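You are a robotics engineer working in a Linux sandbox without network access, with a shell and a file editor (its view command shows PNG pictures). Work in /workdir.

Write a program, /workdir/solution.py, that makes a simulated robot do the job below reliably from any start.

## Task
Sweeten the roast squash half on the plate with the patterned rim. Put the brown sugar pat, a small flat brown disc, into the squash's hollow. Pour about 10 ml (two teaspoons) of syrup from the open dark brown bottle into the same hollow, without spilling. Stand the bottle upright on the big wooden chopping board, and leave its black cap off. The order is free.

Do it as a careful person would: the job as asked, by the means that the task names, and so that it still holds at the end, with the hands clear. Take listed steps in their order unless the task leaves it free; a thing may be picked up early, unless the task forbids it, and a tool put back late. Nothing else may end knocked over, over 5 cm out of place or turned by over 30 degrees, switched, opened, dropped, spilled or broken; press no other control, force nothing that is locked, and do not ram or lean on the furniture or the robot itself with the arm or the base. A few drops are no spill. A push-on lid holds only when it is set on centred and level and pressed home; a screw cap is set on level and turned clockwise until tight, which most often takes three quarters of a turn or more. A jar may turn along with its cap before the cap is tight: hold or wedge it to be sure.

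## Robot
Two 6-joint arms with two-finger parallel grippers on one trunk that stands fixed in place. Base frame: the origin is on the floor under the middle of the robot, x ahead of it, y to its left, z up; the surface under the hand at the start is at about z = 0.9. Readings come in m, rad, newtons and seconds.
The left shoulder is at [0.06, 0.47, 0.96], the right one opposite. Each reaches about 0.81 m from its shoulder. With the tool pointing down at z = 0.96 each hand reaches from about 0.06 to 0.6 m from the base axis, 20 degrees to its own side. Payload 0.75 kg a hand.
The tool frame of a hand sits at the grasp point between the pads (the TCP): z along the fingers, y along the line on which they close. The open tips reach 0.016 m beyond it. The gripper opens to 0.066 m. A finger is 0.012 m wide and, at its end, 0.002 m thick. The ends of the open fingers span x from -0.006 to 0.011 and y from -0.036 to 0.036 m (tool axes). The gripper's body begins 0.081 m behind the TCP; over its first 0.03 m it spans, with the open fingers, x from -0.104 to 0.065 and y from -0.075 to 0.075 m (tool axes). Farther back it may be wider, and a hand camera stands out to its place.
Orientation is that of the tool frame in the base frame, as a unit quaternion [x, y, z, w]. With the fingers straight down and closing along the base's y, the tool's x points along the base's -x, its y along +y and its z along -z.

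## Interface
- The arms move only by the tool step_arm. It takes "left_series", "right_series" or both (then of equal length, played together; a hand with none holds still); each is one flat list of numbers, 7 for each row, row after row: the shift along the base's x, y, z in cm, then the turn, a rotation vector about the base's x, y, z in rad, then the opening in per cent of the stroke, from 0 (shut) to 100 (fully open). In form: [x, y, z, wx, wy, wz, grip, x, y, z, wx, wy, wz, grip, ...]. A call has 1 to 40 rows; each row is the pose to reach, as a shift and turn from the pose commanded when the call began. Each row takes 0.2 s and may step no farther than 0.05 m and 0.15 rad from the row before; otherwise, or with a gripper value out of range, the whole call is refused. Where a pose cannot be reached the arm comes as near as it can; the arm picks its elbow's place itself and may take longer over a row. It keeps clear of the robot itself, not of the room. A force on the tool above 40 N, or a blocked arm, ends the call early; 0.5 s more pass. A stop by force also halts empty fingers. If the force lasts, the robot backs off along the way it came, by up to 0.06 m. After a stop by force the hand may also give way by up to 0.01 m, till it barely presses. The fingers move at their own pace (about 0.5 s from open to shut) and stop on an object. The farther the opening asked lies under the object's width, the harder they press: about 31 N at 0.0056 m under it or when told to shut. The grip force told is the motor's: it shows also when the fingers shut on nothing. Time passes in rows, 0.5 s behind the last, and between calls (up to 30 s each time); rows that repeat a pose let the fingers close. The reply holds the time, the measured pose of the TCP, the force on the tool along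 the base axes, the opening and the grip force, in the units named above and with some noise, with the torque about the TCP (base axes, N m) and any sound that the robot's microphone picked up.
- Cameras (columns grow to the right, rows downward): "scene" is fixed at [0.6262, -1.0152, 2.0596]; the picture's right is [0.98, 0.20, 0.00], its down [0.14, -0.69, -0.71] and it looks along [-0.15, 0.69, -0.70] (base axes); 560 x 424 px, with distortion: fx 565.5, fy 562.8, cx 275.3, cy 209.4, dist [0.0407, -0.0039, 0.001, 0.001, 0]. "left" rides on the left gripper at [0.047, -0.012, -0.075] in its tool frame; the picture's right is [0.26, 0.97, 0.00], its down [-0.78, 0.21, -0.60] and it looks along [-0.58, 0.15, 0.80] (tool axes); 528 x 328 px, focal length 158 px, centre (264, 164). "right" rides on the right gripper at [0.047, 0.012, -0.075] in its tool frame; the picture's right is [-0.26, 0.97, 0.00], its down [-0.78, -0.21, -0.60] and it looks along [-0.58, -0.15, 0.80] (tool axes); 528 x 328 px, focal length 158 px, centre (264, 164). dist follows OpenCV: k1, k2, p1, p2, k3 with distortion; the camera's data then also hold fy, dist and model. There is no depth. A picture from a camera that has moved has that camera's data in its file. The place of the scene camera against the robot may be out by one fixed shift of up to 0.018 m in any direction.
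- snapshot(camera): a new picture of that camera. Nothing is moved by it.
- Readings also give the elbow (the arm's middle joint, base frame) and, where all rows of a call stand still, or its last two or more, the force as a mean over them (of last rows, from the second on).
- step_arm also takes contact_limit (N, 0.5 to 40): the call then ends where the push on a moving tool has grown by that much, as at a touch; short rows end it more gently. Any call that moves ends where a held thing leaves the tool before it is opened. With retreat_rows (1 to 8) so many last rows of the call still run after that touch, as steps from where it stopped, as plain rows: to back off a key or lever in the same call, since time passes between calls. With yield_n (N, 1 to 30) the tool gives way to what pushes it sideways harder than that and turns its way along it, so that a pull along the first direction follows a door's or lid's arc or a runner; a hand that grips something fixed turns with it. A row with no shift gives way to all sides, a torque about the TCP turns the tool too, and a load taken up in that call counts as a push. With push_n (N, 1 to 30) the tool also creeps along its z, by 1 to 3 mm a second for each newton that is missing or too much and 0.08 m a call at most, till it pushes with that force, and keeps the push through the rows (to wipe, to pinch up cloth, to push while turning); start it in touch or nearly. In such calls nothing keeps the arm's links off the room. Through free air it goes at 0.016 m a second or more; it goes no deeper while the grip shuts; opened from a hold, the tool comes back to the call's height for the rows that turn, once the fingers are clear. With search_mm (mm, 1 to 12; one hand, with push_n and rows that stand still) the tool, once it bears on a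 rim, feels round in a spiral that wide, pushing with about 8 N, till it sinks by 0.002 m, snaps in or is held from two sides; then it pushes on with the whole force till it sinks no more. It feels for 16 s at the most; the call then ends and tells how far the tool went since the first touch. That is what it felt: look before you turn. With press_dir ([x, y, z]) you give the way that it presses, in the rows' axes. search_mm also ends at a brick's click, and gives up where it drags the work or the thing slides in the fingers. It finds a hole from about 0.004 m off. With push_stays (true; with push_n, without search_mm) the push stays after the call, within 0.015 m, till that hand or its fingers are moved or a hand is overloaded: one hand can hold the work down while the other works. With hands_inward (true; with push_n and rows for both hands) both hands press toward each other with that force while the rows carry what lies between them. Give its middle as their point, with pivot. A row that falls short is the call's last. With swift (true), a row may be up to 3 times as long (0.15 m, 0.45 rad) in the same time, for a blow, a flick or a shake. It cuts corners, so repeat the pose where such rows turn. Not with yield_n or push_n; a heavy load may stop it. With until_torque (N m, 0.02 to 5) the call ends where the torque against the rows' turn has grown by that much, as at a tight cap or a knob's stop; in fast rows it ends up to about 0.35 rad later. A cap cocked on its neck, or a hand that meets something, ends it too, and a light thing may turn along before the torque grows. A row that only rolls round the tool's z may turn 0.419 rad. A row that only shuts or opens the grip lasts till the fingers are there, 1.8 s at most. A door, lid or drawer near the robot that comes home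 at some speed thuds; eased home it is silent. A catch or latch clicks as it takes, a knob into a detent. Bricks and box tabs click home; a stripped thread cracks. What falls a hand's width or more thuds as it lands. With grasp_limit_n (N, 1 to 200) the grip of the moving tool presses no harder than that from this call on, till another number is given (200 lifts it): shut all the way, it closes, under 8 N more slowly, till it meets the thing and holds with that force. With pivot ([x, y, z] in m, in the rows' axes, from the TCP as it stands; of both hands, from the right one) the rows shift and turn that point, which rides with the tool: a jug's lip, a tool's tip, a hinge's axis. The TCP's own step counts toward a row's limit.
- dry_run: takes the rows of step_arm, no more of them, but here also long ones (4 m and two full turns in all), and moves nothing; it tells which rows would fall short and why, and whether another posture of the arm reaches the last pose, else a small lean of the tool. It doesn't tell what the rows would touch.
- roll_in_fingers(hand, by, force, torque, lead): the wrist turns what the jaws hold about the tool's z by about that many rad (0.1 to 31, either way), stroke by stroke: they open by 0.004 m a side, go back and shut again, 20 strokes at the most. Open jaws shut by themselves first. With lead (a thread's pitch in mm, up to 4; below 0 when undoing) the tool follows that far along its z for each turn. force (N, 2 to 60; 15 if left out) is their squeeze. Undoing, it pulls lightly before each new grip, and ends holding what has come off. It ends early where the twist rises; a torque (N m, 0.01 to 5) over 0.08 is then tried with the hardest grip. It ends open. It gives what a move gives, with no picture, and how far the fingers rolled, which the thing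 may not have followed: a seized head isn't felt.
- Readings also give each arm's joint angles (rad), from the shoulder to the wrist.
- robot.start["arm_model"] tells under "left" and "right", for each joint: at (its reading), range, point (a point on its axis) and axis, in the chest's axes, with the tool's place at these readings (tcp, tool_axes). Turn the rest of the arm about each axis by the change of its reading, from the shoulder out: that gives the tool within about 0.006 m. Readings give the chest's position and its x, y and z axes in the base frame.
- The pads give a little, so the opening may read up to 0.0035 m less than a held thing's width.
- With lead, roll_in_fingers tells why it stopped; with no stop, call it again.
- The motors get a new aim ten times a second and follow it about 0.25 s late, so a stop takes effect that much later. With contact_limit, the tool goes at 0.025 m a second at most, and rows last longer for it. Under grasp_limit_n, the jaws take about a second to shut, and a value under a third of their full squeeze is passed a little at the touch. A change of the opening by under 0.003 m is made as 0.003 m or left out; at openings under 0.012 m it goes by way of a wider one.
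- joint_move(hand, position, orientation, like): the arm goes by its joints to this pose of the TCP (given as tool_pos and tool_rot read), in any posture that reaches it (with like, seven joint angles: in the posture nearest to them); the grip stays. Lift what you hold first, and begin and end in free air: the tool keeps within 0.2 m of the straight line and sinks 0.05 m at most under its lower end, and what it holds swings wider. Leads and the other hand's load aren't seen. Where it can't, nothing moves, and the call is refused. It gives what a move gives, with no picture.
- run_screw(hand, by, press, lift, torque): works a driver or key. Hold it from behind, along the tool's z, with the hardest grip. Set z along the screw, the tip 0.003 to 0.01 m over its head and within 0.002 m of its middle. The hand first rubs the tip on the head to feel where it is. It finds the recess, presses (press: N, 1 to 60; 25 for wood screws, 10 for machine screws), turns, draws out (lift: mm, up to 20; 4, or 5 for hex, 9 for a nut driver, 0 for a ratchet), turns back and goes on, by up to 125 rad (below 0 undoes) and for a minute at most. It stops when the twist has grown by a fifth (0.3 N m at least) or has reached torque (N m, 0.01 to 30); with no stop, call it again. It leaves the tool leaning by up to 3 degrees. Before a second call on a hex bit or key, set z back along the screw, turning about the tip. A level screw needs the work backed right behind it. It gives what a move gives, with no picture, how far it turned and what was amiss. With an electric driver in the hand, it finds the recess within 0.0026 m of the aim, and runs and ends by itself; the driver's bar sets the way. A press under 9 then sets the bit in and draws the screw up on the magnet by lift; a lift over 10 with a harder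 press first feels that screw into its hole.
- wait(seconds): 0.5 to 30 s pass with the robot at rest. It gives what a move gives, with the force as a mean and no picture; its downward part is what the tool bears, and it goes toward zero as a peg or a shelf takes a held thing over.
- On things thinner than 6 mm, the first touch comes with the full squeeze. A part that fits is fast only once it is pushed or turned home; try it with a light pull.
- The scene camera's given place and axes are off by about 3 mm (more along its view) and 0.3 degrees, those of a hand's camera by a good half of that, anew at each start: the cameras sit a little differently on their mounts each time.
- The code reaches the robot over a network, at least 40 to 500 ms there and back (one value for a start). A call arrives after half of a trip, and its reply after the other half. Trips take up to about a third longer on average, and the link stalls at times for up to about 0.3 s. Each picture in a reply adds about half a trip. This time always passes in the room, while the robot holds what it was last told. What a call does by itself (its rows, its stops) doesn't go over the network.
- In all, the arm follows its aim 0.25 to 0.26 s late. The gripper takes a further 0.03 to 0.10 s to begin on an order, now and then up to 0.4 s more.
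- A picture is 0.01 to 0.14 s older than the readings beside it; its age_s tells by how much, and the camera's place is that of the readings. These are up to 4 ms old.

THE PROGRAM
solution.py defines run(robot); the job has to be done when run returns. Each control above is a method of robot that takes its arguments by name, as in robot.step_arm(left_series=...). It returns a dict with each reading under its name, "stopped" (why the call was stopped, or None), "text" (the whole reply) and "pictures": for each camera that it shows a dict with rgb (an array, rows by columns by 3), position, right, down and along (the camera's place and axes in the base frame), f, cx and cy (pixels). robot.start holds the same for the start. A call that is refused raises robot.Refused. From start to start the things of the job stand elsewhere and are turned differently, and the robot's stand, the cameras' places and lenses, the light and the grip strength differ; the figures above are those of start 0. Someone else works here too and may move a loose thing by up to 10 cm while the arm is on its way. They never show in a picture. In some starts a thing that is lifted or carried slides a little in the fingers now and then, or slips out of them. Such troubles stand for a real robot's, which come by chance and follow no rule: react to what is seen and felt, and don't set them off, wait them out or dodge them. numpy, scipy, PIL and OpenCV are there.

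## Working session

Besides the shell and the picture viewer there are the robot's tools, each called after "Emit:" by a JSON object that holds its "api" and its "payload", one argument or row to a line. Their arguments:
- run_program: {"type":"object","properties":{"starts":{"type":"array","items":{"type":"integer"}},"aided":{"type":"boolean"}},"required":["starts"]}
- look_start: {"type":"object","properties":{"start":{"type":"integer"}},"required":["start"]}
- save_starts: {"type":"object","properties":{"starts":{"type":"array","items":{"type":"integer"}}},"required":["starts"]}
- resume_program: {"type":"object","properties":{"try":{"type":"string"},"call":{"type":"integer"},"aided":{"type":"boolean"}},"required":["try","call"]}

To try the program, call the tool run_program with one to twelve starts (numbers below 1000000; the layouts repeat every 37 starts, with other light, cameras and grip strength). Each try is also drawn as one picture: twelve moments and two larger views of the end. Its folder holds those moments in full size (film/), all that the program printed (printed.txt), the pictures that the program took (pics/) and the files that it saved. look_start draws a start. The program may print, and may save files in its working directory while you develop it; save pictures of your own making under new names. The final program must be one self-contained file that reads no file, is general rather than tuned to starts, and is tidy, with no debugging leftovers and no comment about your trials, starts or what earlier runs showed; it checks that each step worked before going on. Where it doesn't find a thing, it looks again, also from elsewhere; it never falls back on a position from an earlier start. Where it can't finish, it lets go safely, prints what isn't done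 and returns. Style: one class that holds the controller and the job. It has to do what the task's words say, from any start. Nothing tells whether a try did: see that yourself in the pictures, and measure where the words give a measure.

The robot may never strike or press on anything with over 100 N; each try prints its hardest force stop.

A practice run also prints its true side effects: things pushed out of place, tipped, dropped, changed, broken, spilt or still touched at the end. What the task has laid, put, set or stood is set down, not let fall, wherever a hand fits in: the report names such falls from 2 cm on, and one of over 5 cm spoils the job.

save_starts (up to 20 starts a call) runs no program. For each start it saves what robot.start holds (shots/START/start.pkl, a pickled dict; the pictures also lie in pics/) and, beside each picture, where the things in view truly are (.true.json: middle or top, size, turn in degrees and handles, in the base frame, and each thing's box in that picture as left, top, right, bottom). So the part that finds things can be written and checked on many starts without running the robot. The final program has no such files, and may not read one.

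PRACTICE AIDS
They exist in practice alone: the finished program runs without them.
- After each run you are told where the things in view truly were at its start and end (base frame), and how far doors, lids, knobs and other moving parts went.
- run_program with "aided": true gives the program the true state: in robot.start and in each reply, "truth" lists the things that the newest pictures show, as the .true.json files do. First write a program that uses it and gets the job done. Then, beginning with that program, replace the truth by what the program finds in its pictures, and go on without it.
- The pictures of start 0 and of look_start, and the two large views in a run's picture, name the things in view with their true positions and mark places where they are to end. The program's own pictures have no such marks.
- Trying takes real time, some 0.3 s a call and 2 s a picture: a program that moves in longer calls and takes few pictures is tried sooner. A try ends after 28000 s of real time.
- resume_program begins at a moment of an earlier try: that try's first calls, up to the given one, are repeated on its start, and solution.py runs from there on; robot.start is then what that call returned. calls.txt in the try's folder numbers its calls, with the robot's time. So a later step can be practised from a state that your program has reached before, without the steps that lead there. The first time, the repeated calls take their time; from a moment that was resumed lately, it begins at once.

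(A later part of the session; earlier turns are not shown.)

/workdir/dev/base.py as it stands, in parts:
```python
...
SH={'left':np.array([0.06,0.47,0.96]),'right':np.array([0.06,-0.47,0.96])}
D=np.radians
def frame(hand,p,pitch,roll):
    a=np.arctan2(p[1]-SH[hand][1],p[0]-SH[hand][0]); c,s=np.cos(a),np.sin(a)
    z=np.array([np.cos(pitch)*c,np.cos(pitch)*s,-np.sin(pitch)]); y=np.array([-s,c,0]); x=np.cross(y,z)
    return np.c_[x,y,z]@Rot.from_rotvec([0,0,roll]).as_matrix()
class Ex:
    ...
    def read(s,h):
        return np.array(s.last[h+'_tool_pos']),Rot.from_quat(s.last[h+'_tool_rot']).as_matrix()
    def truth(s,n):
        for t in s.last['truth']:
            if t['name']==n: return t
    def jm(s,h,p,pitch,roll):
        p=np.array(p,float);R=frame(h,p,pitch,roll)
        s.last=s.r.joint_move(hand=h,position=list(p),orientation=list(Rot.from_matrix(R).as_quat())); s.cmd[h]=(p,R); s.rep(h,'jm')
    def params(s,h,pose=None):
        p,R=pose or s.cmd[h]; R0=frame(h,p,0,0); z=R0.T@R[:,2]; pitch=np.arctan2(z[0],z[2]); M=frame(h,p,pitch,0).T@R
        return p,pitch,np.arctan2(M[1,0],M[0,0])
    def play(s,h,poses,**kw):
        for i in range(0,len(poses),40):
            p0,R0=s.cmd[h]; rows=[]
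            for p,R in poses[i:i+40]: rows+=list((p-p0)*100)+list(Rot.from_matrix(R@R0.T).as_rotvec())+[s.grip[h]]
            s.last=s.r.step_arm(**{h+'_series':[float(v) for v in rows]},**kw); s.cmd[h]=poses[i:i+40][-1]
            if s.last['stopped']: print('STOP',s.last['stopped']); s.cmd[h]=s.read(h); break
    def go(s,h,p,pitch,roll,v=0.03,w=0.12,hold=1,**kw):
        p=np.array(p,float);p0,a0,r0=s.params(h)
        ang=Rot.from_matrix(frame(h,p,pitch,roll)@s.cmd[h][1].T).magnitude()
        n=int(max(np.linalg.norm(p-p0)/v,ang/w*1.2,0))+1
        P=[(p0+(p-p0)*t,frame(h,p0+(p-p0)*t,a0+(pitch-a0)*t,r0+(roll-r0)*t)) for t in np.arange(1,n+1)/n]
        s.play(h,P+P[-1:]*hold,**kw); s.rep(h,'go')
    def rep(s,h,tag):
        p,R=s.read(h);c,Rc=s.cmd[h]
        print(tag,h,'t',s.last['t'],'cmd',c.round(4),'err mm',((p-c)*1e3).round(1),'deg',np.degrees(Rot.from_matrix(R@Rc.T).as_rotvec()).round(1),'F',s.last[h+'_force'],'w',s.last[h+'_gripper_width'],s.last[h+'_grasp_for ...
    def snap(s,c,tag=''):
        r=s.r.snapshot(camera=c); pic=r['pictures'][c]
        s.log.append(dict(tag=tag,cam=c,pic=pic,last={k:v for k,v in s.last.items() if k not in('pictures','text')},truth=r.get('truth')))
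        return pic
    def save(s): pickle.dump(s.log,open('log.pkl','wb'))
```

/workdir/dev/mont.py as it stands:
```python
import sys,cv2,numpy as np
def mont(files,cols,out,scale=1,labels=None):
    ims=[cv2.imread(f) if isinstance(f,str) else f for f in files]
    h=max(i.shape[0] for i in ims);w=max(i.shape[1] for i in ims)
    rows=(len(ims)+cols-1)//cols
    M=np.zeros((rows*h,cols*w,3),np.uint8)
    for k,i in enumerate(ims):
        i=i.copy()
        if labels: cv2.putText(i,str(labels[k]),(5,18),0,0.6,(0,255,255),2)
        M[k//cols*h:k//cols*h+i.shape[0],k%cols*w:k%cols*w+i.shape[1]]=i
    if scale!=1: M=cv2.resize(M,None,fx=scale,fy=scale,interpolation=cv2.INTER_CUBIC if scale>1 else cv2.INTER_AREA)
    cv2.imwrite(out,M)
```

View /workdir/dev/m0.png

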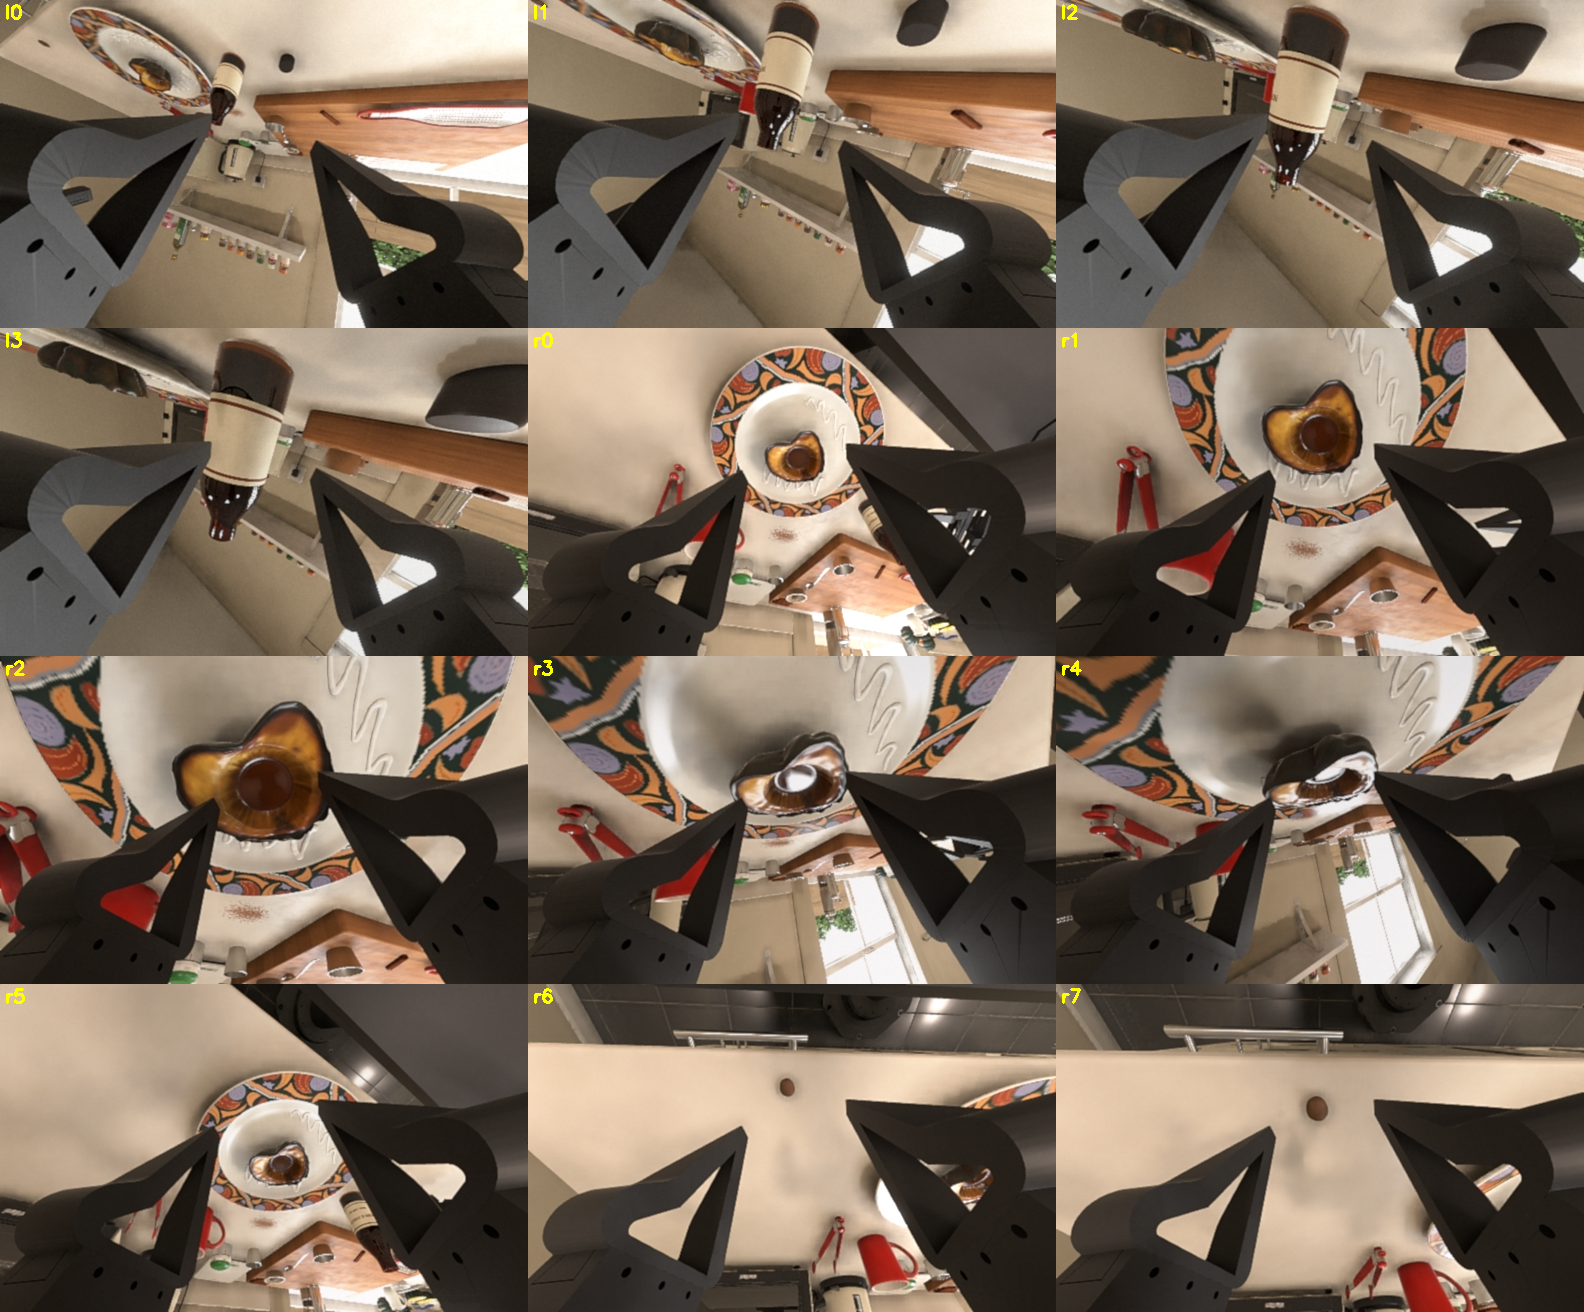

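```bash
cd /workdir; python3 -c "
import sys; sys.path.insert(0,'dev')
from mont import *
import pickle
L={l['tag']:l for l in pickle.load(open('runs/003_start0/log.pkl','rb'))}
z=lambda t,x,y,w,k: cv2.resize(L[t]['pic']['rgb'][y:y+w,x:x+w,::-1],None,fx=k,fy=k,interpolation=cv2.INTER_CUBIC)
mont([z('r0',170,0,200,4),z('r2',150,20,200,4),z('l3',150,5,228,3.5),z('r7',220,90,80,10)],2,'dev/m0.png')
"
```

```text
(no output)
```

View /workdir/dev/m0.png

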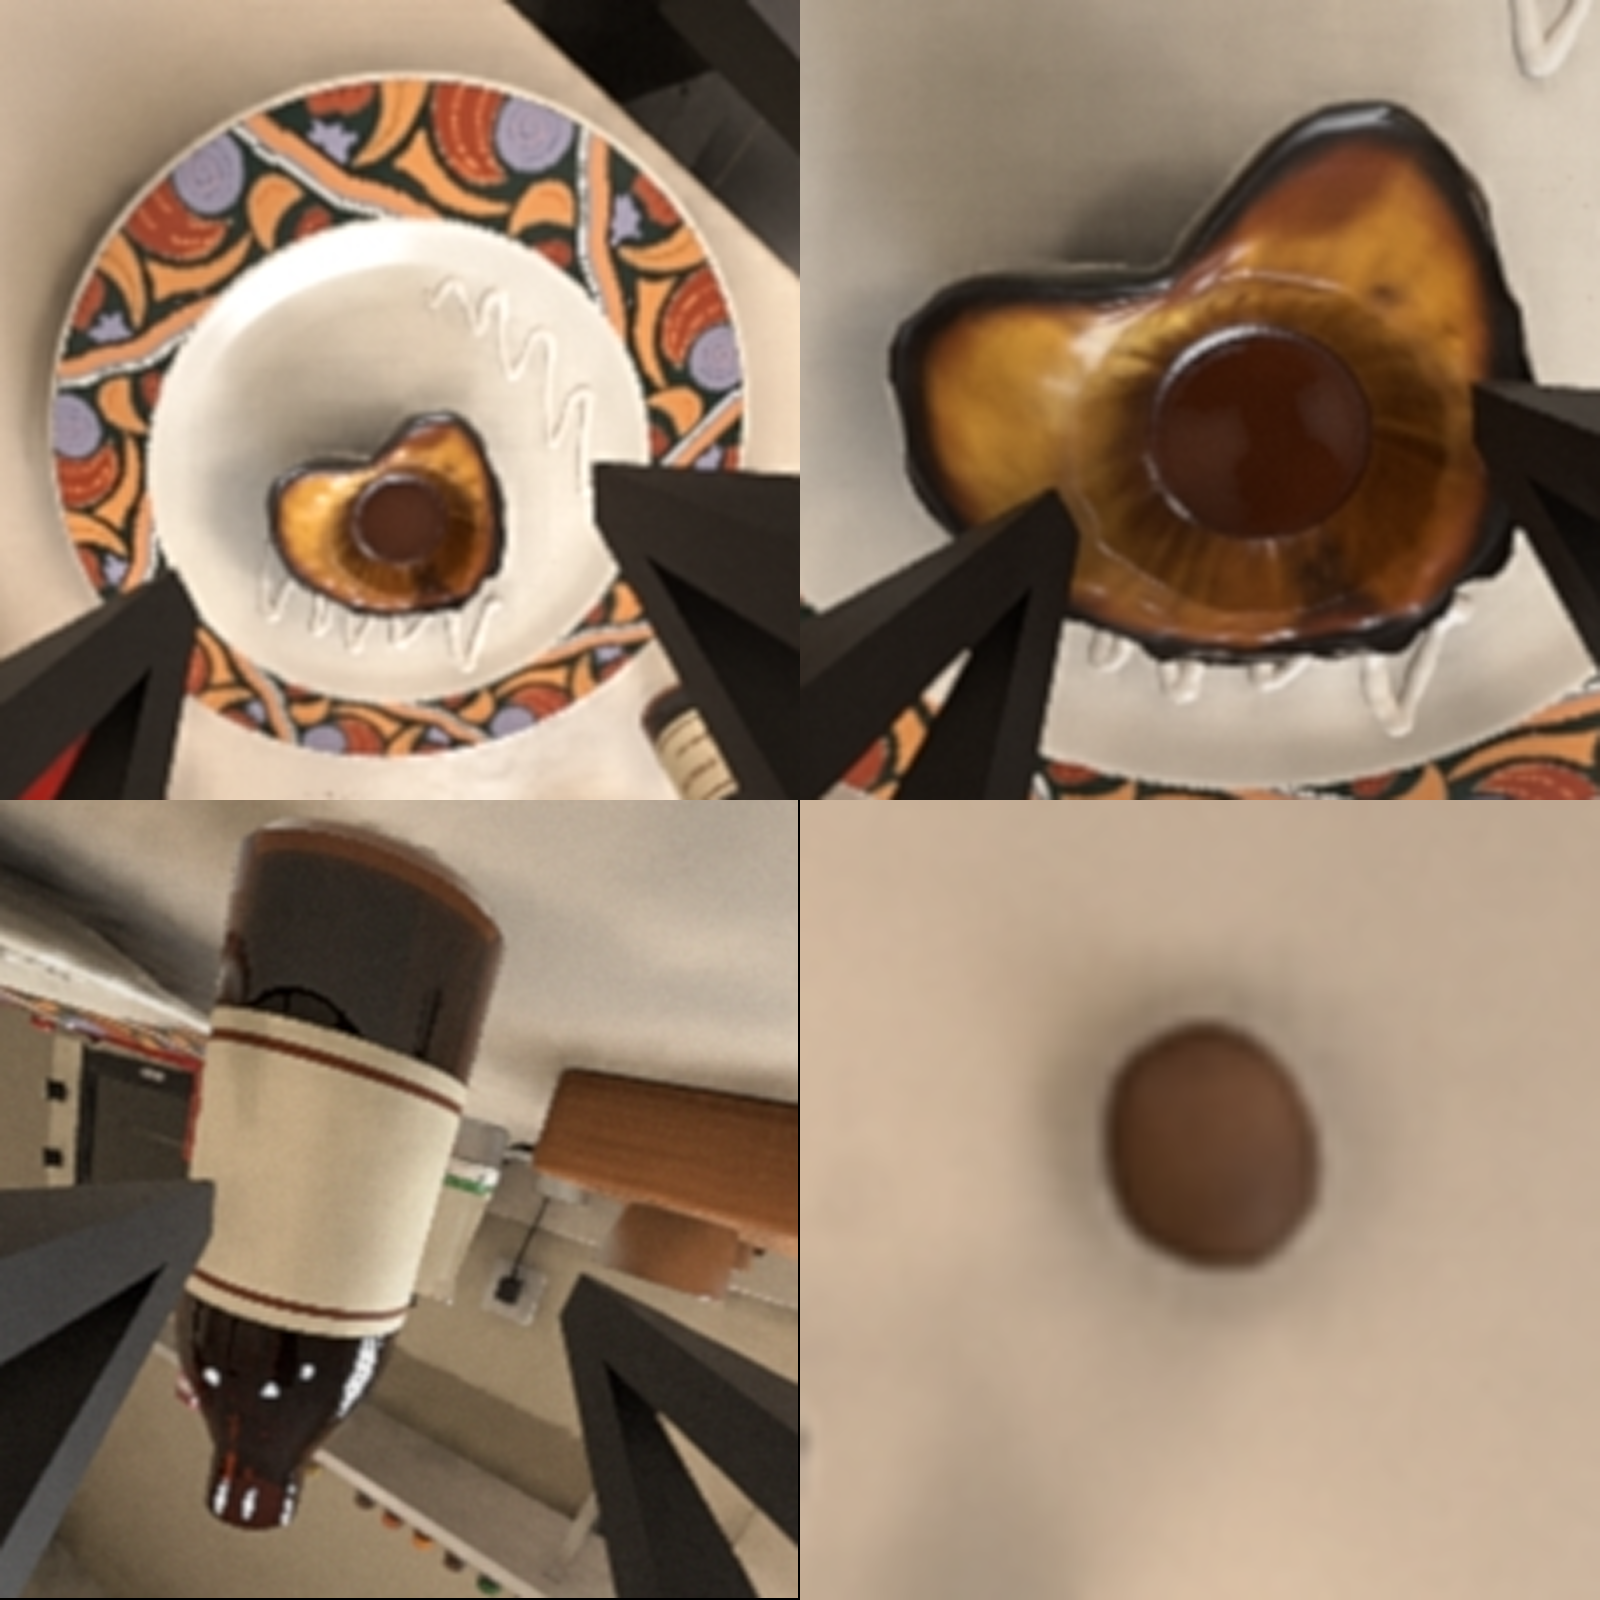

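```bash
cd /workdir; cat >> dev/base.py <<'E'
    def settle(s,h,p,R,tol=0.0015,n=6,gain=0.8):
        p=np.array(p,float)
        for i in range(n):
            q,Q=s.read(h); e=p-q; w=Rot.from_matrix(R@Q.T).as_rotvec()
            if np.linalg.norm(e)<tol and np.linalg.norm(w)<0.012: break
            c,C=s.cmd[h]; s.play(h,[(c+gain*e,Rot.from_rotvec(gain*w).as_matrix()@C)])
        q,Q=s.read(h); print('  settle',h,i,((q-p)*1e3).round(1),np.degrees(Rot.from_matrix(Q@R.T).as_rotvec()).round(1))
    def to(s,h,p,pitch,roll,v=0.03,w=0.12,n=6):
        p=np.array(p,float); q,Q=s.read(h); c,C=s.cmd[h]; p0,a0,r0=s.params(h,(q,Q)); dp=c-q; dR=C@Q.T
        R=frame(h,p,pitch,roll); ang=Rot.from_matrix(R@Q.T).magnitude()
        k=int(max(np.linalg.norm(p-p0)/v,ang/w*1.2,0))+1
        P=[(p0+(p-p0)*t+dp,dR@frame(h,p0+(p-p0)*t,a0+(pitch-a0)*t,r0+(roll-r0)*t)) for t in np.arange(1,k+1)/k]
        s.play(h,P); s.settle(h,p,R,n=n)
    def hand(s,h,g,**kw):
        s.grip[h]=g; s.play(h,[s.cmd[h]]*2,**kw); s.rep(h,'grip')
E
cat dev/base.py > solution.py; cat >> solution.py <<'E'
def run(robot):
    e=Ex(robot)
    sq=np.array(e.truth('squash')['top']); b=np.array(e.truth('maple syrup bottle')['centre'])
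    try:
        e.jm('left',[0.28,0.33,1.15],D(45),0)
        u=b-SH['left'];u[2]=0;u/=np.linalg.norm(u)
        e.go('left',b-0.08*u+[0,0,0.02],D(15),0)
        g=b+[0,0,-0.008]
        e.to('left',g-0.05*u,D(15),0); e.snap('left','l3')
        e.to('left',g,D(15),0,v=0.01); e.snap('left','l4')
        e.hand('left',0); e.snap('left','l5'); print(e.truth('maple syrup bottle'))
        q,Q=e.read('left'); bt=Q.T@[0,0,1.]; mouth=Q.T@(np.array([b[0],b[1],1.05])-q)
        e.to('left',g+[0,0,0.08],D(15),0,v=0.015); e.snap('left','l6'); print(e.truth('maple syrup bottle'))
        v=sq-SH['right'];v[2]=0;v/=np.linalg.norm(v)
        e.jm('right',sq-0.12*v+[0,0,0.15],D(50),D(165))
        e.to('right',sq-0.06*v+[0,0,0.065],D(50),D(165)); e.snap('right','ref')
        def pose(roll):
            p=sq.copy()
            for i in range(5):
                R=frame('left',p,D(20),roll); ax=R@bt; dn=np.array([0,0,-1.])+ax[2]*ax; dn/=np.linalg.norm(dn)
                lip=R@mouth+0.012*dn; low=(R@mouth-0.15*ax+0.028*dn)[2]
                p=sq-lip; p[2]=max(0.975-lip[2],0.945-low)
            return p,np.degrees(np.arccos(ax[2]))
        p,_=pose(D(45)); e.to('left',p+[0.03,0.03,0.02],D(20),D(30),v=0.02)
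        for r in range(50,104,3):
            p,t=pose(D(r)); e.to('left',p,D(20),D(r),n=2); e.snap('right',f'r{r}')
            print(r,round(t,1),e.last['t'],e.truth('maple syrup bottle'),e.truth('squash'))
            if r%12==2: e.snap('scene',f's{r}'); e.snap('left',f'l{r}')
            if r>=92: break
        p,_=pose(D(45)); e.to('left',p,D(20),D(45),n=1); e.snap('right','end')
    finally: e.save()
E
```

```text
(no output)
```

Emit:
{"api": "run_program", "payload": {
  "starts": [0],
  "aided": true
}}

```text
start 0: the program ran to its end; ended at 56 s after 78 calls; force stops 0; side effects: none; picture: runs/004_start0/film.png
truly, at the start (base frame, m): brown sugar pat middle [0.281, -0.401, 0.905], turned -172.0 degrees; squash top [0.41, -0.1, 0.919], turned -90.0 degrees; maple syrup bottle middle [0.435, 0.129, 0.975], turned -25.0 degrees; roast squash half middle [0.406, -0.107, 0.927], turned -90.0 degrees; butcher block board middle [0.774, 0.433, 0.919], turned -90.0 degrees; patterned plate middle [0.41, -0.1, 0.913], turned -90.0 degrees; syrup bottle cap middle [0.45, 0.25, 0.909], turned -90.0 degrees; steel vanilla cup middle [0.615, 0.182, 0.953], turned -90.0 degrees; mug middle [0.66, -0.16, 0.947], turned 110.0 degrees
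truly, at the end (base frame, m): brown sugar pat middle [0.281, -0.401, 0.905], turned -172.0 degrees; squash top [0.41, -0.1, 0.919], turned -90.0 degrees; maple syrup bottle middle [0.484, 0.109, 0.975], turned 18.0 degrees; roast squash half middle [0.406, -0.107, 0.927], turned -90.0 degrees; butcher block board middle [0.774, 0.433, 0.919], turned -90.0 degrees; patterned plate middle [0.41, -0.1, 0.913], turned -90.0 degrees; mug middle [0.66, -0.16, 0.947], turned 110.0 degrees; steel vanilla cup middle [0.615, 0.182, 0.953], turned -90.0 degrees; tongs middle [0.686, -0.27, 0.915], turned 0.0 degrees; syrup bottle cap middle [0.45, 0.25, 0.909], turned -90.0 degrees; dial middle [0.825, -0.045, 0.948], turned to 0.0 degrees (shut 0.0, open 355.0); steel peppercorn cup middle [0.805, 0.06, 0.923], turned -90.0 degrees; kitchen timer middle [0.825, -0.045, 0.917], turned -90.0 degrees; tasting spoon middle [0.73, 0.178, 0.945], turned 3.0 degrees; cinnamon stick middle [0.603, 0.337, 0.942], turned -148.0 degrees; whole nutmeg middle [0.843, 0.175, 0.949], turned -82.0 degrees
truly, parts that move: dial turns from 0 (shut) to 355 (open) degrees: 0 at the start, 0 to 0 on the way, 0 at the end; top baking cabinet drawer slides from 0 (shut) to 475 (open) mm: 0 at the start, 0 to 0 on the way, 0 at the end
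0, 'foot_top_z': [0.9, 1.05]} {'name': 'squash', 'top': [0.41, -0.1, 0.919], 'size': [0.032, 0.032], 'yaw': -90.0}
  settle left 1 [ 1.2  0.9 -2.7] [0.  0.2 0.2]
71 67.6 38.2 {'name': 'maple syrup bottle', 'centre': [0.484, 0.109, 0.975], 'size': [0.056, 0.056, 0.15], 'yaw': 18.0, 'tilt': 0, 'foot_top_z': [0.9, 1.05]} {'name': 'squash', 'top': [0.41, -0.1, 0.919], 'size': [0.032, 0.032], 'yaw': -90.0}
  settle left 0 [-0.1  1.1  0.2] [ 0.1 -0.2 -0.1]
74 70.3 39.2 {'name': 'maple syrup bottle', 'centre': [0.484, 0.109, 0.975], 'size': [0.056, 0.056, 0.15], 'yaw': 18.0, 'tilt': 0, 'foot_top_z': [0.9, 1.05]} {'name': 'squash', 'top': [0.41, -0.1, 0.919], 'size': [0.032, 0.032], 'yaw': -90.0}
  settle left 1 [ 1.2 -0.6  3.2] [-0.3 -0.4  0. ]
77 73.1 42.2 {'name': 'maple syrup bottle', 'centre': [0.484, 0.109, 0.975], 'size': [0.056, 0.056, 0.15], 'yaw': 18.0, 'tilt': 0, 'foot_top_z': [0.9, 1.05]} {'name': 'squash', 'top': [0.41, -0.1, 0.919], 'size': [0.032, 0.032], 'yaw': -90.0}
  settle left 0 [-0.5 -0.2  1.1] [-0.3  0.4  0. ]
80 75.9 43.1 {'name': 'maple syrup bottle', 'centre': [0.484, 0.109, 0.975], 'size': [0.056, 0.056, 0.15], 'yaw': 18.0, 'tilt': 0, 'foot_top_z': [0.9, 1.05]} {'name': 'squash', 'top': [0.41, -0.1, 0.919], 'size': [0.032, 0.032], 'yaw': -90.0}
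  settle left 1 [ 0.1  0.1 -3.2] [ 0.5 -0.3 -0.1]
83 78.6 46.0 {'name': 'maple syrup bottle', 'centre': [0.484, 0.109, 0.975], 'size': [0.056, 0.056, 0.15], 'yaw': 18.0, 'tilt': 0, 'foot_top_z': [0.9, 1.05]} {'name': 'squash', 'top': [0.41, -0.1, 0.919], 'size': [0.032, 0.032], 'yaw': -90.0}
  settle left 1 [ 0.1 -0.3  0.9] [-0.1 -0.1 -0. ]
86 81.4 48.6 {'name': 'maple syrup bottle', 'centre': [0.484, 0.109, 0.975], 'size': [0.056, 0.056, 0.15], 'yaw': 18.0, 'tilt': 0, 'foot_top_z': [0.9, 1.05]} {'name': 'squash', 'top': [0.41, -0.1, 0.919], 'size': [0.032, 0.032], 'yaw': -90.0}
  settle left 1 [-0.3 -0.1 -1.3] [ 0.2 -0.1 -0.2]
89 84.1 51.3 {'name': 'maple syrup bottle', 'centre': [0.484, 0.109, 0.975], 'size': [0.056, 0.056, 0.15], 'yaw': 18.0, 'tilt': 0, 'foot_top_z': [0.9, 1.05]} {'name': 'squash', 'top': [0.41, -0.1, 0.919], 'size': [0.032, 0.032], 'yaw': -90.0}
  settle left 0 [1.1 0.7 0.4] [-0.4 -0.   0.3]
92 86.8 52.2 {'name': 'maple syrup bottle', 'centre': [0.484, 0.109, 0.975], 'size': [0.056, 0.056, 0.15], 'yaw': 18.0, 'tilt': 0, 'foot_top_z': [0.9, 1.05]} {'name': 'squash', 'top': [0.41, -0.1, 0.919], 'size': [0.032, 0.032], 'yaw': -90.0}
  settle left 0 [-0.1 -1.1 -4.9] [0.2 0.7 0.3]
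```

```bash
cd /workdir; head -14 runs/004_start0/printed.txt | cut -c1-260; cat > dev/show.py <<'E'
import sys; sys.path.insert(0,'dev')
from mont import *
import pickle
L=pickle.load(open(sys.argv[1]+'/log.pkl','rb'))
tags=sys.argv[2].split(',') if len(sys.argv)>2 and sys.argv[2]!='all' else None
L=[l for l in L if not tags or l['tag'] in tags]
mont([l['pic']['rgb'][:,:,::-1] for l in L],int(sys.argv[3]) if len(sys.argv)>3 else 3,'dev/m0.png',labels=[l['tag'] for l in L])
E
python3 dev/show.py runs/004_start0 l3,l4,l5,ref,s86,l86; python3 -c "
import pickle
for l in pickle.load(open('runs/004_start0/log.pkl','rb'))[:4]: print(l['tag'],l['last']['t'],[t for t in l['truth'] if 'maple' in t['name']])"
```

```text
jm left t 2.0 cmd [0.28 0.33 1.15] err mm [ 1.4 -2.1 -4.9] deg [ 0.5  1.1 -0.1] F [6.2, -5.6, 8.2] w 0.066 0.0 q [0.569, -0.77, 0.0, 2.096, 0.002, 1.051, 0.002]
go left t 4.4 cmd [0.3758 0.1828 0.995 ] err mm [ 0.1  2.5 -3.2] deg [0.4 0.4 0.4] F [-2.3, 3.2, 6.5] w 0.066 0.0 q [0.735, -0.105, 0.0, 2.494, 0.009, -0.546, -0.009]
  settle left 1 [-0.5 -0.4 -0.8] [ 0.   0.1 -0.1]
  settle left 2 [ 0.2 -1.  -1. ] [-0.1 -0.3  0.1]
grip left t 11.3 cmd [0.4381 0.1277 0.9725] err mm [-1.8  1.9 -8.1] deg [0.6 1.  0.1] F [-3.1, 3.9, 1.8] w 0.0 23.7 q [0.737, 0.195, 0.0, 2.225, 0.007, -0.579, -0.002]
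{'name': 'maple syrup bottle', 'centre': [0.484, 0.109, 0.975], 'size': [0.056, 0.056, 0.15], 'yaw': 18.0, 'tilt': 0, 'foot_top_z': [0.9, 1.05]}
  settle left 2 [ 0.9 -0.2 -0.4] [0.1 0.1 0.1]
{'name': 'maple syrup bottle', 'centre': [0.484, 0.109, 0.975], 'size': [0.056, 0.056, 0.15], 'yaw': 18.0, 'tilt': 0, 'foot_top_z': [0.9, 1.05]}
jm right t 17.2 cmd [ 0.3275 -0.1872  1.069 ] err mm [ 0.7  2.5 -9.3] deg [-1.4  1.   0.2] F [9.7, 10.3, 5.7] w 0.066 0.1 q [0.819, -0.288, 0.0, 2.021, -0.005, 0.74, 2.882]
  settle right 3 [-0.2  0.5  0. ] [-0. -0. -0.]
  settle left 2 [ 0.3 -0.1  0.7] [-0.1 -0.1  0.1]
  settle left 0 [ 0.1 -0.5 -0.1] [ 0.4  0.1 -0.3]
50 47.9 26.6 {'name': 'maple syrup bottle', 'centre': [0.484, 0.109, 0.975], 'size': [0.056, 0.056, 0.15], 'yaw': 18.0, 'tilt': 0, 'foot_top_z': [0.9, 1.05]} {'name': 'squash', 'top': [0.41, -0.1, 0.919], 'size': [0.032, 0.032], 'yaw': -90.0}
  settle left 1 [-0.5 -0.8  0.3] [-0.1 -0.1 -0.3]
l3 6.3 [{'name': 'maple syrup bottle', 'centre': [0.435, 0.129, 0.975], 'size': [0.056, 0.056, 0.15], 'yaw': -25.0, 'tilt': 0, 'foot_top_z': [0.9, 1.05]}]
l4 9.8 [{'name': 'maple syrup bottle', 'centre': [0.461, 0.119, 0.975], 'size': [0.056, 0.056, 0.15], 'yaw': 0.0, 'tilt': 0, 'foot_top_z': [0.9, 1.05]}]
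l5 11.3 [{'name': 'maple syrup bottle', 'centre': [0.484, 0.109, 0.975], 'size': [0.056, 0.056, 0.15], 'yaw': 18.0, 'tilt': 0, 'foot_top_z': [0.9, 1.05]}]
l6 14.9 [{'name': 'maple syrup bottle', 'centre': [0.484, 0.109, 0.975], 'size': [0.056, 0.056, 0.15], 'yaw': 18.0, 'tilt': 0, 'foot_top_z': [0.9, 1.05]}]
```

View /workdir/dev/m0.png

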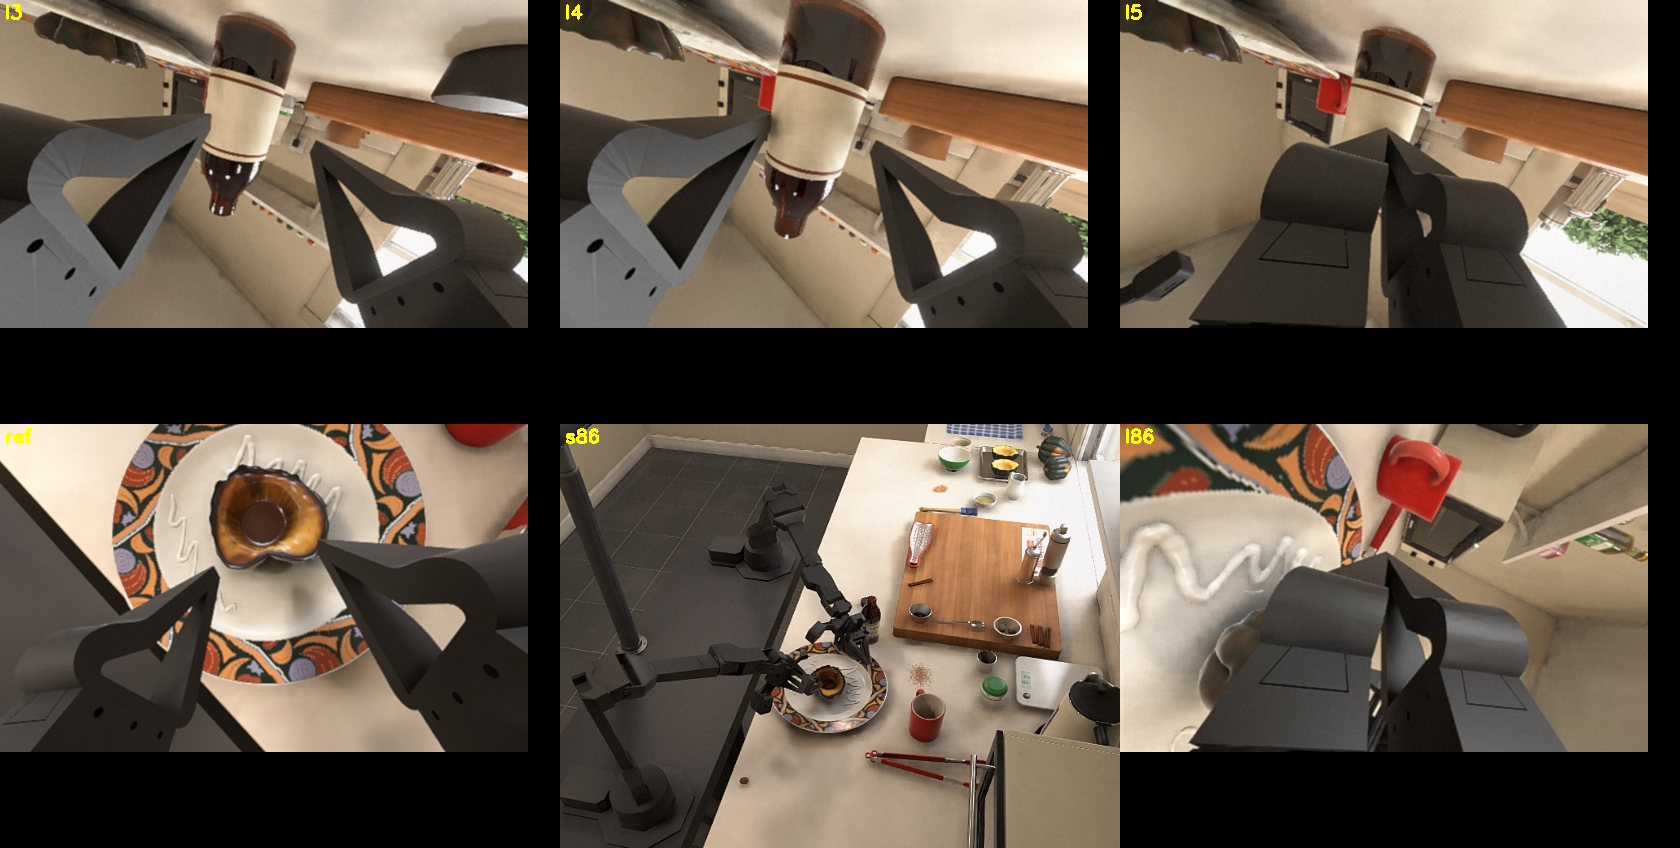

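```bash
cd /workdir; python3 -c "
import sys; sys.path.insert(0,'dev')
from mont import *
import pickle
from scipy.spatial.transform import Rotation as Rot
# camera mount as given, in the tool frame
for i in [0,1,2]:
    s=pickle.load(open(f'shots/{i}/start.pkl','rb'))
    for h in ['left','right']:
        R=Rot.from_quat(s[h+'_tool_rot']).as_matrix(); p=np.array(s[h+'_tool_pos']); c=s['pictures'][h]
        print(i,h,(R.T@(c['position']-p)).round(4),(R.T@c['right']).round(3),(R.T@c['down']).round(3),(R.T@c['along']).round(3),c['f'],c['cx'],c['cy'],c.get('dist'))
for i in range(20):
    s=pickle.load(open(f'shots/{i}/start.pkl','rb')); print(i,[ (s['pictures'][h]['f'],s['pictures'][h]['rgb'].shape) for h in ['left','right','scene']],s['left_tool_pos'],s['right_tool_pos'],s['chest position'])
ims=[]
for h in ['left','right']:
    A=np.array([pickle.load(open(f'shots/{i}/start.pkl','rb'))['pictures'][h]['rgb'] for i in range(20)]).astype(float)
    ims.append(np.median(A,0).astype(np.uint8)[:,:,::-1])
for im in ims:
    pass
out=[]
for im in ims:
    im=cv2.resize((255*(im/255.)**0.6).astype(np.uint8),None,fx=3,fy=3,interpolation=cv2.INTER_CUBIC)
    for x in range(0,528,20): cv2.line(im,(x*3+1,0),(x*3+1,12),(0,255,0)); cv2.putText(im,str(x),(x*3-10,25),0,0.4,(0,255,0))
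    for y in range(0,328,20): cv2.line(im,(0,y*3+1),(12,y*3+1),(0,255,0)); cv2.putText(im,str(y),(14,y*3+5),0,0.4,(0,255,0))
    out.append(im)
cv2.imwrite('dev/m0.png',out[0])
"
```

```text
0 left [ 0.0469 -0.0123 -0.0754] [0.255 0.967 0.   ] [-0.776  0.205 -0.597] [-0.577  0.152  0.802] 157.6 264.0 164.0 None
0 right [ 0.0477  0.0119 -0.0759] [-0.256  0.967  0.   ] [-0.776 -0.205 -0.596] [-0.576 -0.153  0.803] 157.6 264.0 164.0 None
1 left [ 0.0475 -0.0127 -0.075 ] [0.256 0.967 0.   ] [-0.777  0.205 -0.595] [-0.575  0.152  0.804] 157.6 264.0 164.0 None
1 right [ 0.0465  0.0128 -0.0761] [-0.256  0.967  0.002] [-0.776 -0.205 -0.597] [-0.576 -0.154  0.803] 157.6 264.0 164.0 None
2 left [ 0.0471 -0.0132 -0.0753] [ 0.255  0.967 -0.   ] [-0.776  0.204 -0.597] [-0.577  0.153  0.802] 157.6 264.0 164.0 None
2 right [ 0.0476  0.0131 -0.076 ] [-0.255  0.967 -0.   ] [-0.775 -0.204 -0.598] [-0.578 -0.152  0.802] 157.6 264.0 164.0 None
0 [(157.6, (328, 528, 3)), (157.6, (328, 528, 3)), (565.5, (424, 560, 3))] [0.2602, 0.1284, 1.1463] [0.2698, -0.1079, 1.1447] [0.0001, 0.0, 0.9602]
1 [(157.6, (328, 528, 3)), (157.6, (328, 528, 3)), (566.8, (424, 560, 3))] [0.3055, 0.1804, 1.1457] [0.2645, -0.1194, 1.1454] [-0.0001, -0.0001, 0.9599]
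2 [(157.6, (328, 528, 3)), (157.6, (328, 528, 3)), (566.8, (424, 560, 3))] [0.2563, 0.1374, 1.1461] [0.3008, -0.47, 1.1581] [-0.0, 0.0, 0.9601]
3 [(157.6, (328, 528, 3)), (157.6, (328, 528, 3)), (417.2, (424, 560, 3))] [0.2698, 0.1078, 1.1457] [0.2617, -0.1241, 1.1457] [0.0, 0.0001, 0.9599]
4 [(157.6, (328, 528, 3)), (157.6, (328, 528, 3)), (566.8, (424, 560, 3))] [0.2736, 0.0976, 1.1452] [0.2692, -0.1093, 1.1453] [0.0, 0.0001, 0.9599]
5 [(157.6, (328, 528, 3)), (157.6, (328, 528, 3)), (438.4, (424, 560, 3))] [0.2551, 0.1383, 1.1459] [0.2792, -0.0796, 1.1453] [-0.0001, -0.0001, 0.96]
6 [(157.6, (328, 528, 3)), (157.6, (328, 528, 3)), (383.7, (424, 560, 3))] [0.2596, 0.13, 1.1461] [0.2749, -0.0937, 1.1453] [-0.0001, -0.0001, 0.9599]
7 [(157.6, (328, 528, 3)), (157.6, (328, 528, 3)), (436.6, (424, 560, 3))] [0.2612, 0.1268, 1.1457] [0.2806, -0.0749, 1.1448] [0.0, 0.0002, 0.9602]
8 [(157.6, (328, 528, 3)), (157.6, (328, 528, 3)), (495.2, (424, 560, 3))] [0.3005, 0.1887, 1.1458] [0.2735, -0.0977, 1.1446] [0.0, 0.0001, 0.96]
9 [(157.6, (328, 528, 3)), (157.6, (328, 528, 3)), (566.8, (424, 560, 3))] [0.307, 0.1776, 1.1462] [0.2806, -0.0746, 1.1448] [-0.0, -0.0001, 0.9598]
10 [(157.6, (328, 528, 3)), (157.6, (328, 528, 3)), (566.8, (424, 560, 3))] [0.2923, 0.2008, 1.1459] [0.2827, -0.066, 1.1442] [-0.0, 0.0002, 0.96]
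11 [(157.6, (328, 528, 3)), (157.6, (328, 528, 3)), (512.2, (424, 560, 3))] [0.3111, 0.1708, 1.1458] [0.2766, -0.0892, 1.1452] [0.0, 0.0001, 0.96]
12 [(157.6, (328, 528, 3)), (157.6, (328, 528, 3)), (417.0, (424, 560, 3))] [0.2823, 0.215, 1.1467] [0.3, -0.4703, 1.1584] [-0.0002, 0.0001, 0.96]
13 [(157.6, (328, 528, 3)), (157.6, (328, 528, 3)), (451.0, (424, 560, 3))] [0.3018, 0.1862, 1.1463] [0.2778, -0.085, 1.1449] [-0.0, 0.0001, 0.96]
14 [(157.6, (328, 528, 3)), (157.6, (328, 528, 3)), (359.3, (424, 560, 3))] [0.2886, 0.2071, 1.1458] [0.2815, -0.0717, 1.1451] [-0.0001, -0.0, 0.9599]
15 [(157.6, (328, 528, 3)), (157.6, (328, 528, 3)), (468.4, (424, 560, 3))] [0.2715, 0.1019, 1.1452] [0.2594, -0.1296, 1.1734] [-0.0, 0.0001, 0.96]
16 [(157.6, (328, 528, 3)), (157.6, (328, 528, 3)), (566.8, (424, 560, 3))] [0.2585, 0.1321, 1.1453] [0.3008, -0.4696, 1.1588] [0.0, 0.0002, 0.96]
17 [(157.6, (328, 528, 3)), (157.6, (328, 528, 3)), (405.0, (424, 560, 3))] [0.2784, 0.2197, 1.1466] [0.2805, -0.0753, 1.145] [0.0002, 0.0001, 0.96]
18 [(157.6, (328, 528, 3)), (157.6, (328, 528, 3)), (389.6, (424, 560, 3))] [0.281, 0.0733, 1.1451] [0.2949, -0.1958, 1.1459] [0.0001, 0.0, 0.96]
19 [(157.6, (328, 528, 3)), (157.6, (328, 528, 3)), (482.5, (424, 560, 3))] [0.2652, 0.1194, 1.1455] [0.2834, -0.0632, 1.1443] [0.0, 0.0001, 0.9599]
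```

View /workdir/dev/m0.png

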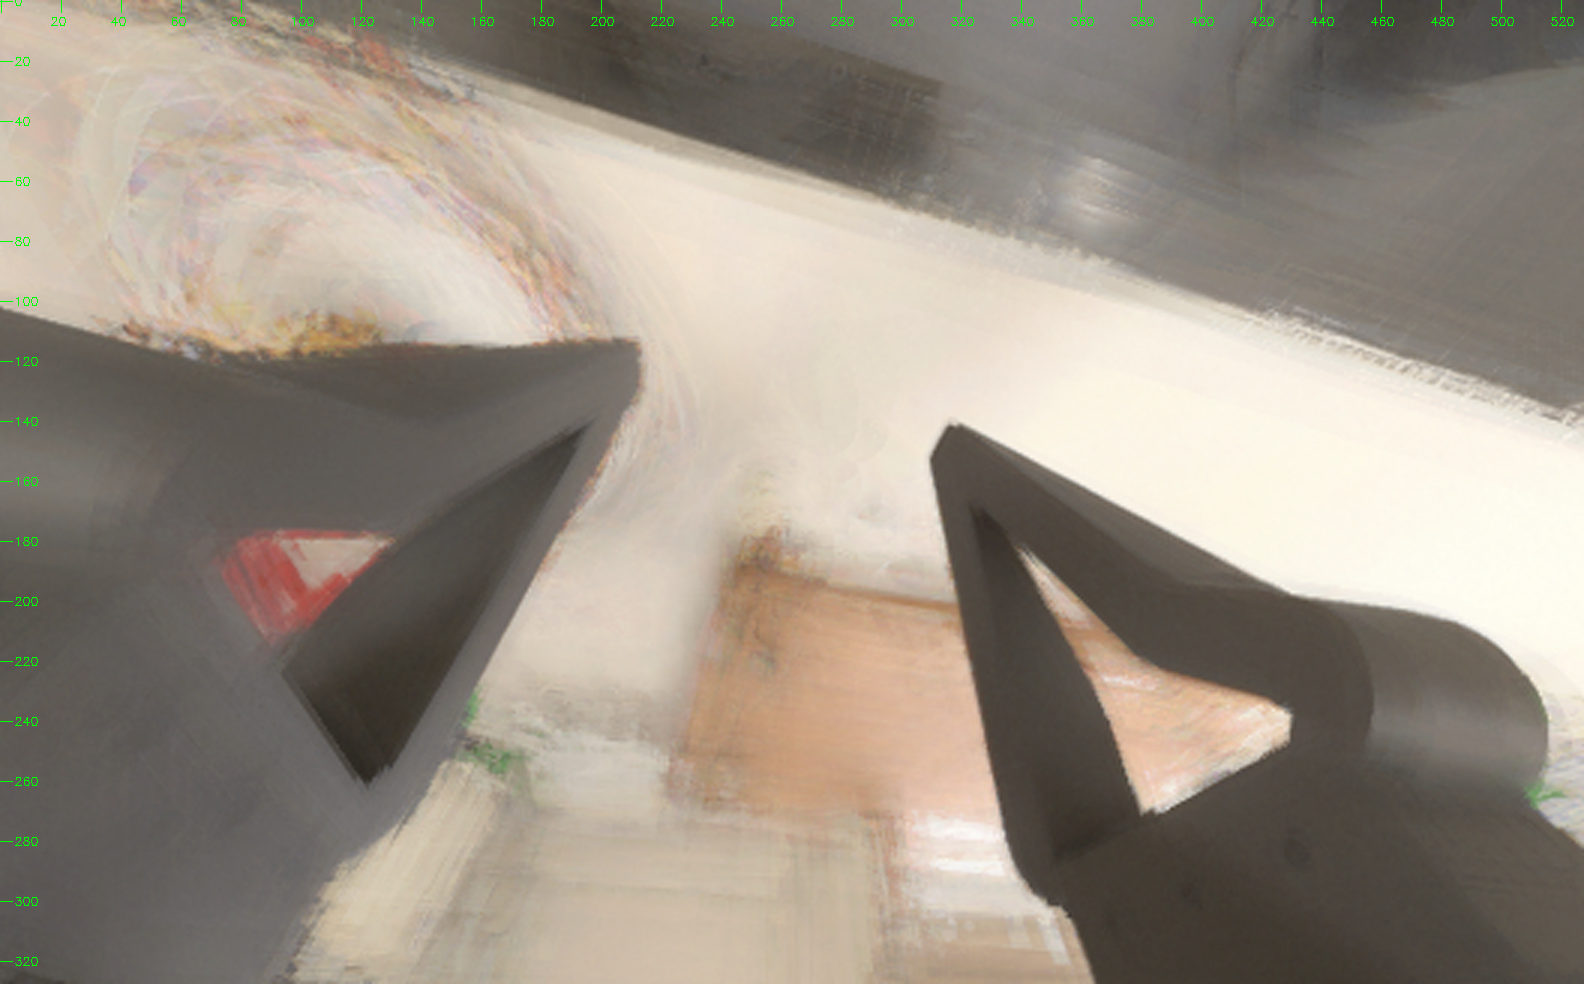

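```bash
cd /workdir; python3 -c "
import numpy as np, pickle
from scipy.spatial.transform import Rotation as Rot
C=np.array([0.047,-0.0125,-0.0753]); R=np.array([[0.2555,0.9668,0],[-0.7763,0.205,-0.596],[-0.5762,0.1525,0.803]])
def bp(u,v,y):
    d=R.T@[(u-264)/157.6,(v-164)/157.6,1]; return (C+d*(y-C[1])/d[1]).round(4)
for u,v in [(212,113),(212.5,128),(150,252),(132,276)]: print(bp(u,v,-0.033))
for u,v in [(316,141),(310,152),(337,286),(346,300)]: print(bp(u,v,0.033))
for l in pickle.load(open('runs/004_start0/log.pkl','rb')):
    h=l['cam']
    if h=='scene': continue
    s=l['last'];Q=Rot.from_quat(s[h+'_tool_rot']).as_matrix(); p=np.array(s[h+'_tool_pos']); c=l['pic']
    print(l['tag'],h,(Q.T@(c['position']-p)).round(4),(Q.T@c['along']).round(3),c['age_s'])
"
```

```text
[ 0.011  -0.033   0.0124]
[-0.     -0.033   0.0163]
[-0.0096 -0.033  -0.053 ]
[-0.0068 -0.033  -0.0601]
[0.008  0.033  0.0164]
[-0.001   0.033   0.0168]
[-0.0165  0.033  -0.0548]
[-0.0138  0.033  -0.0595]
l3 left [ 0.047  -0.0124 -0.0748] [-0.577  0.154  0.802] 0.095
l4 left [ 0.0472 -0.0117 -0.0755] [-0.576  0.152  0.803] 0.087
l5 left [ 0.0474 -0.0121 -0.0754] [-0.576  0.154  0.803] 0.094
l6 left [ 0.0471 -0.0124 -0.0754] [-0.578  0.154  0.802] 0.076
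ref right [ 0.0467  0.0126 -0.076 ] [-0.577 -0.153  0.802] 0.103
r50 right [ 0.0467  0.0125 -0.0762] [-0.577 -0.152  0.803] 0.074
l50 left [ 0.0476 -0.0125 -0.0753] [-0.577  0.154  0.802] 0.094
r53 right [ 0.0467  0.0125 -0.0762] [-0.577 -0.152  0.803] 0.093
r56 right [ 0.0469  0.0126 -0.0762] [-0.578 -0.153  0.801] 0.097
r59 right [ 0.0468  0.0126 -0.0761] [-0.578 -0.153  0.801] 0.074
r62 right [ 0.047   0.0126 -0.0762] [-0.578 -0.153  0.801] 0.102
l62 left [ 0.0476 -0.0124 -0.0754] [-0.577  0.151  0.803] 0.102
r65 right [ 0.0471  0.0127 -0.0761] [-0.578 -0.153  0.801] 0.089
r68 right [ 0.0468  0.0127 -0.0763] [-0.577 -0.153  0.803] 0.085
r71 right [ 0.0469  0.0126 -0.0762] [-0.577 -0.153  0.802] 0.093
r74 right [ 0.047   0.0126 -0.0763] [-0.577 -0.153  0.802] 0.101
l74 left [ 0.0474 -0.0123 -0.0752] [-0.577  0.153  0.803] 0.088
r77 right [ 0.0469  0.0126 -0.0762] [-0.577 -0.153  0.802] 0.088
r80 right [ 0.0469  0.0126 -0.0762] [-0.577 -0.153  0.802] 0.106
r83 right [ 0.047   0.0126 -0.0762] [-0.578 -0.153  0.802] 0.08
r86 right [ 0.0472  0.0125 -0.0762] [-0.578 -0.153  0.802] 0.098
l86 left [ 0.0478 -0.0127 -0.0752] [-0.577  0.154  0.803] 0.085
r89 right [ 0.0468  0.0123 -0.0766] [-0.576 -0.153  0.803] 0.085
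r92 right [ 0.0468  0.0123 -0.0766] [-0.576 -0.153  0.803] 0.103
end right [ 0.0469  0.0123 -0.0765] [-0.576 -0.153  0.803] 0.086
```

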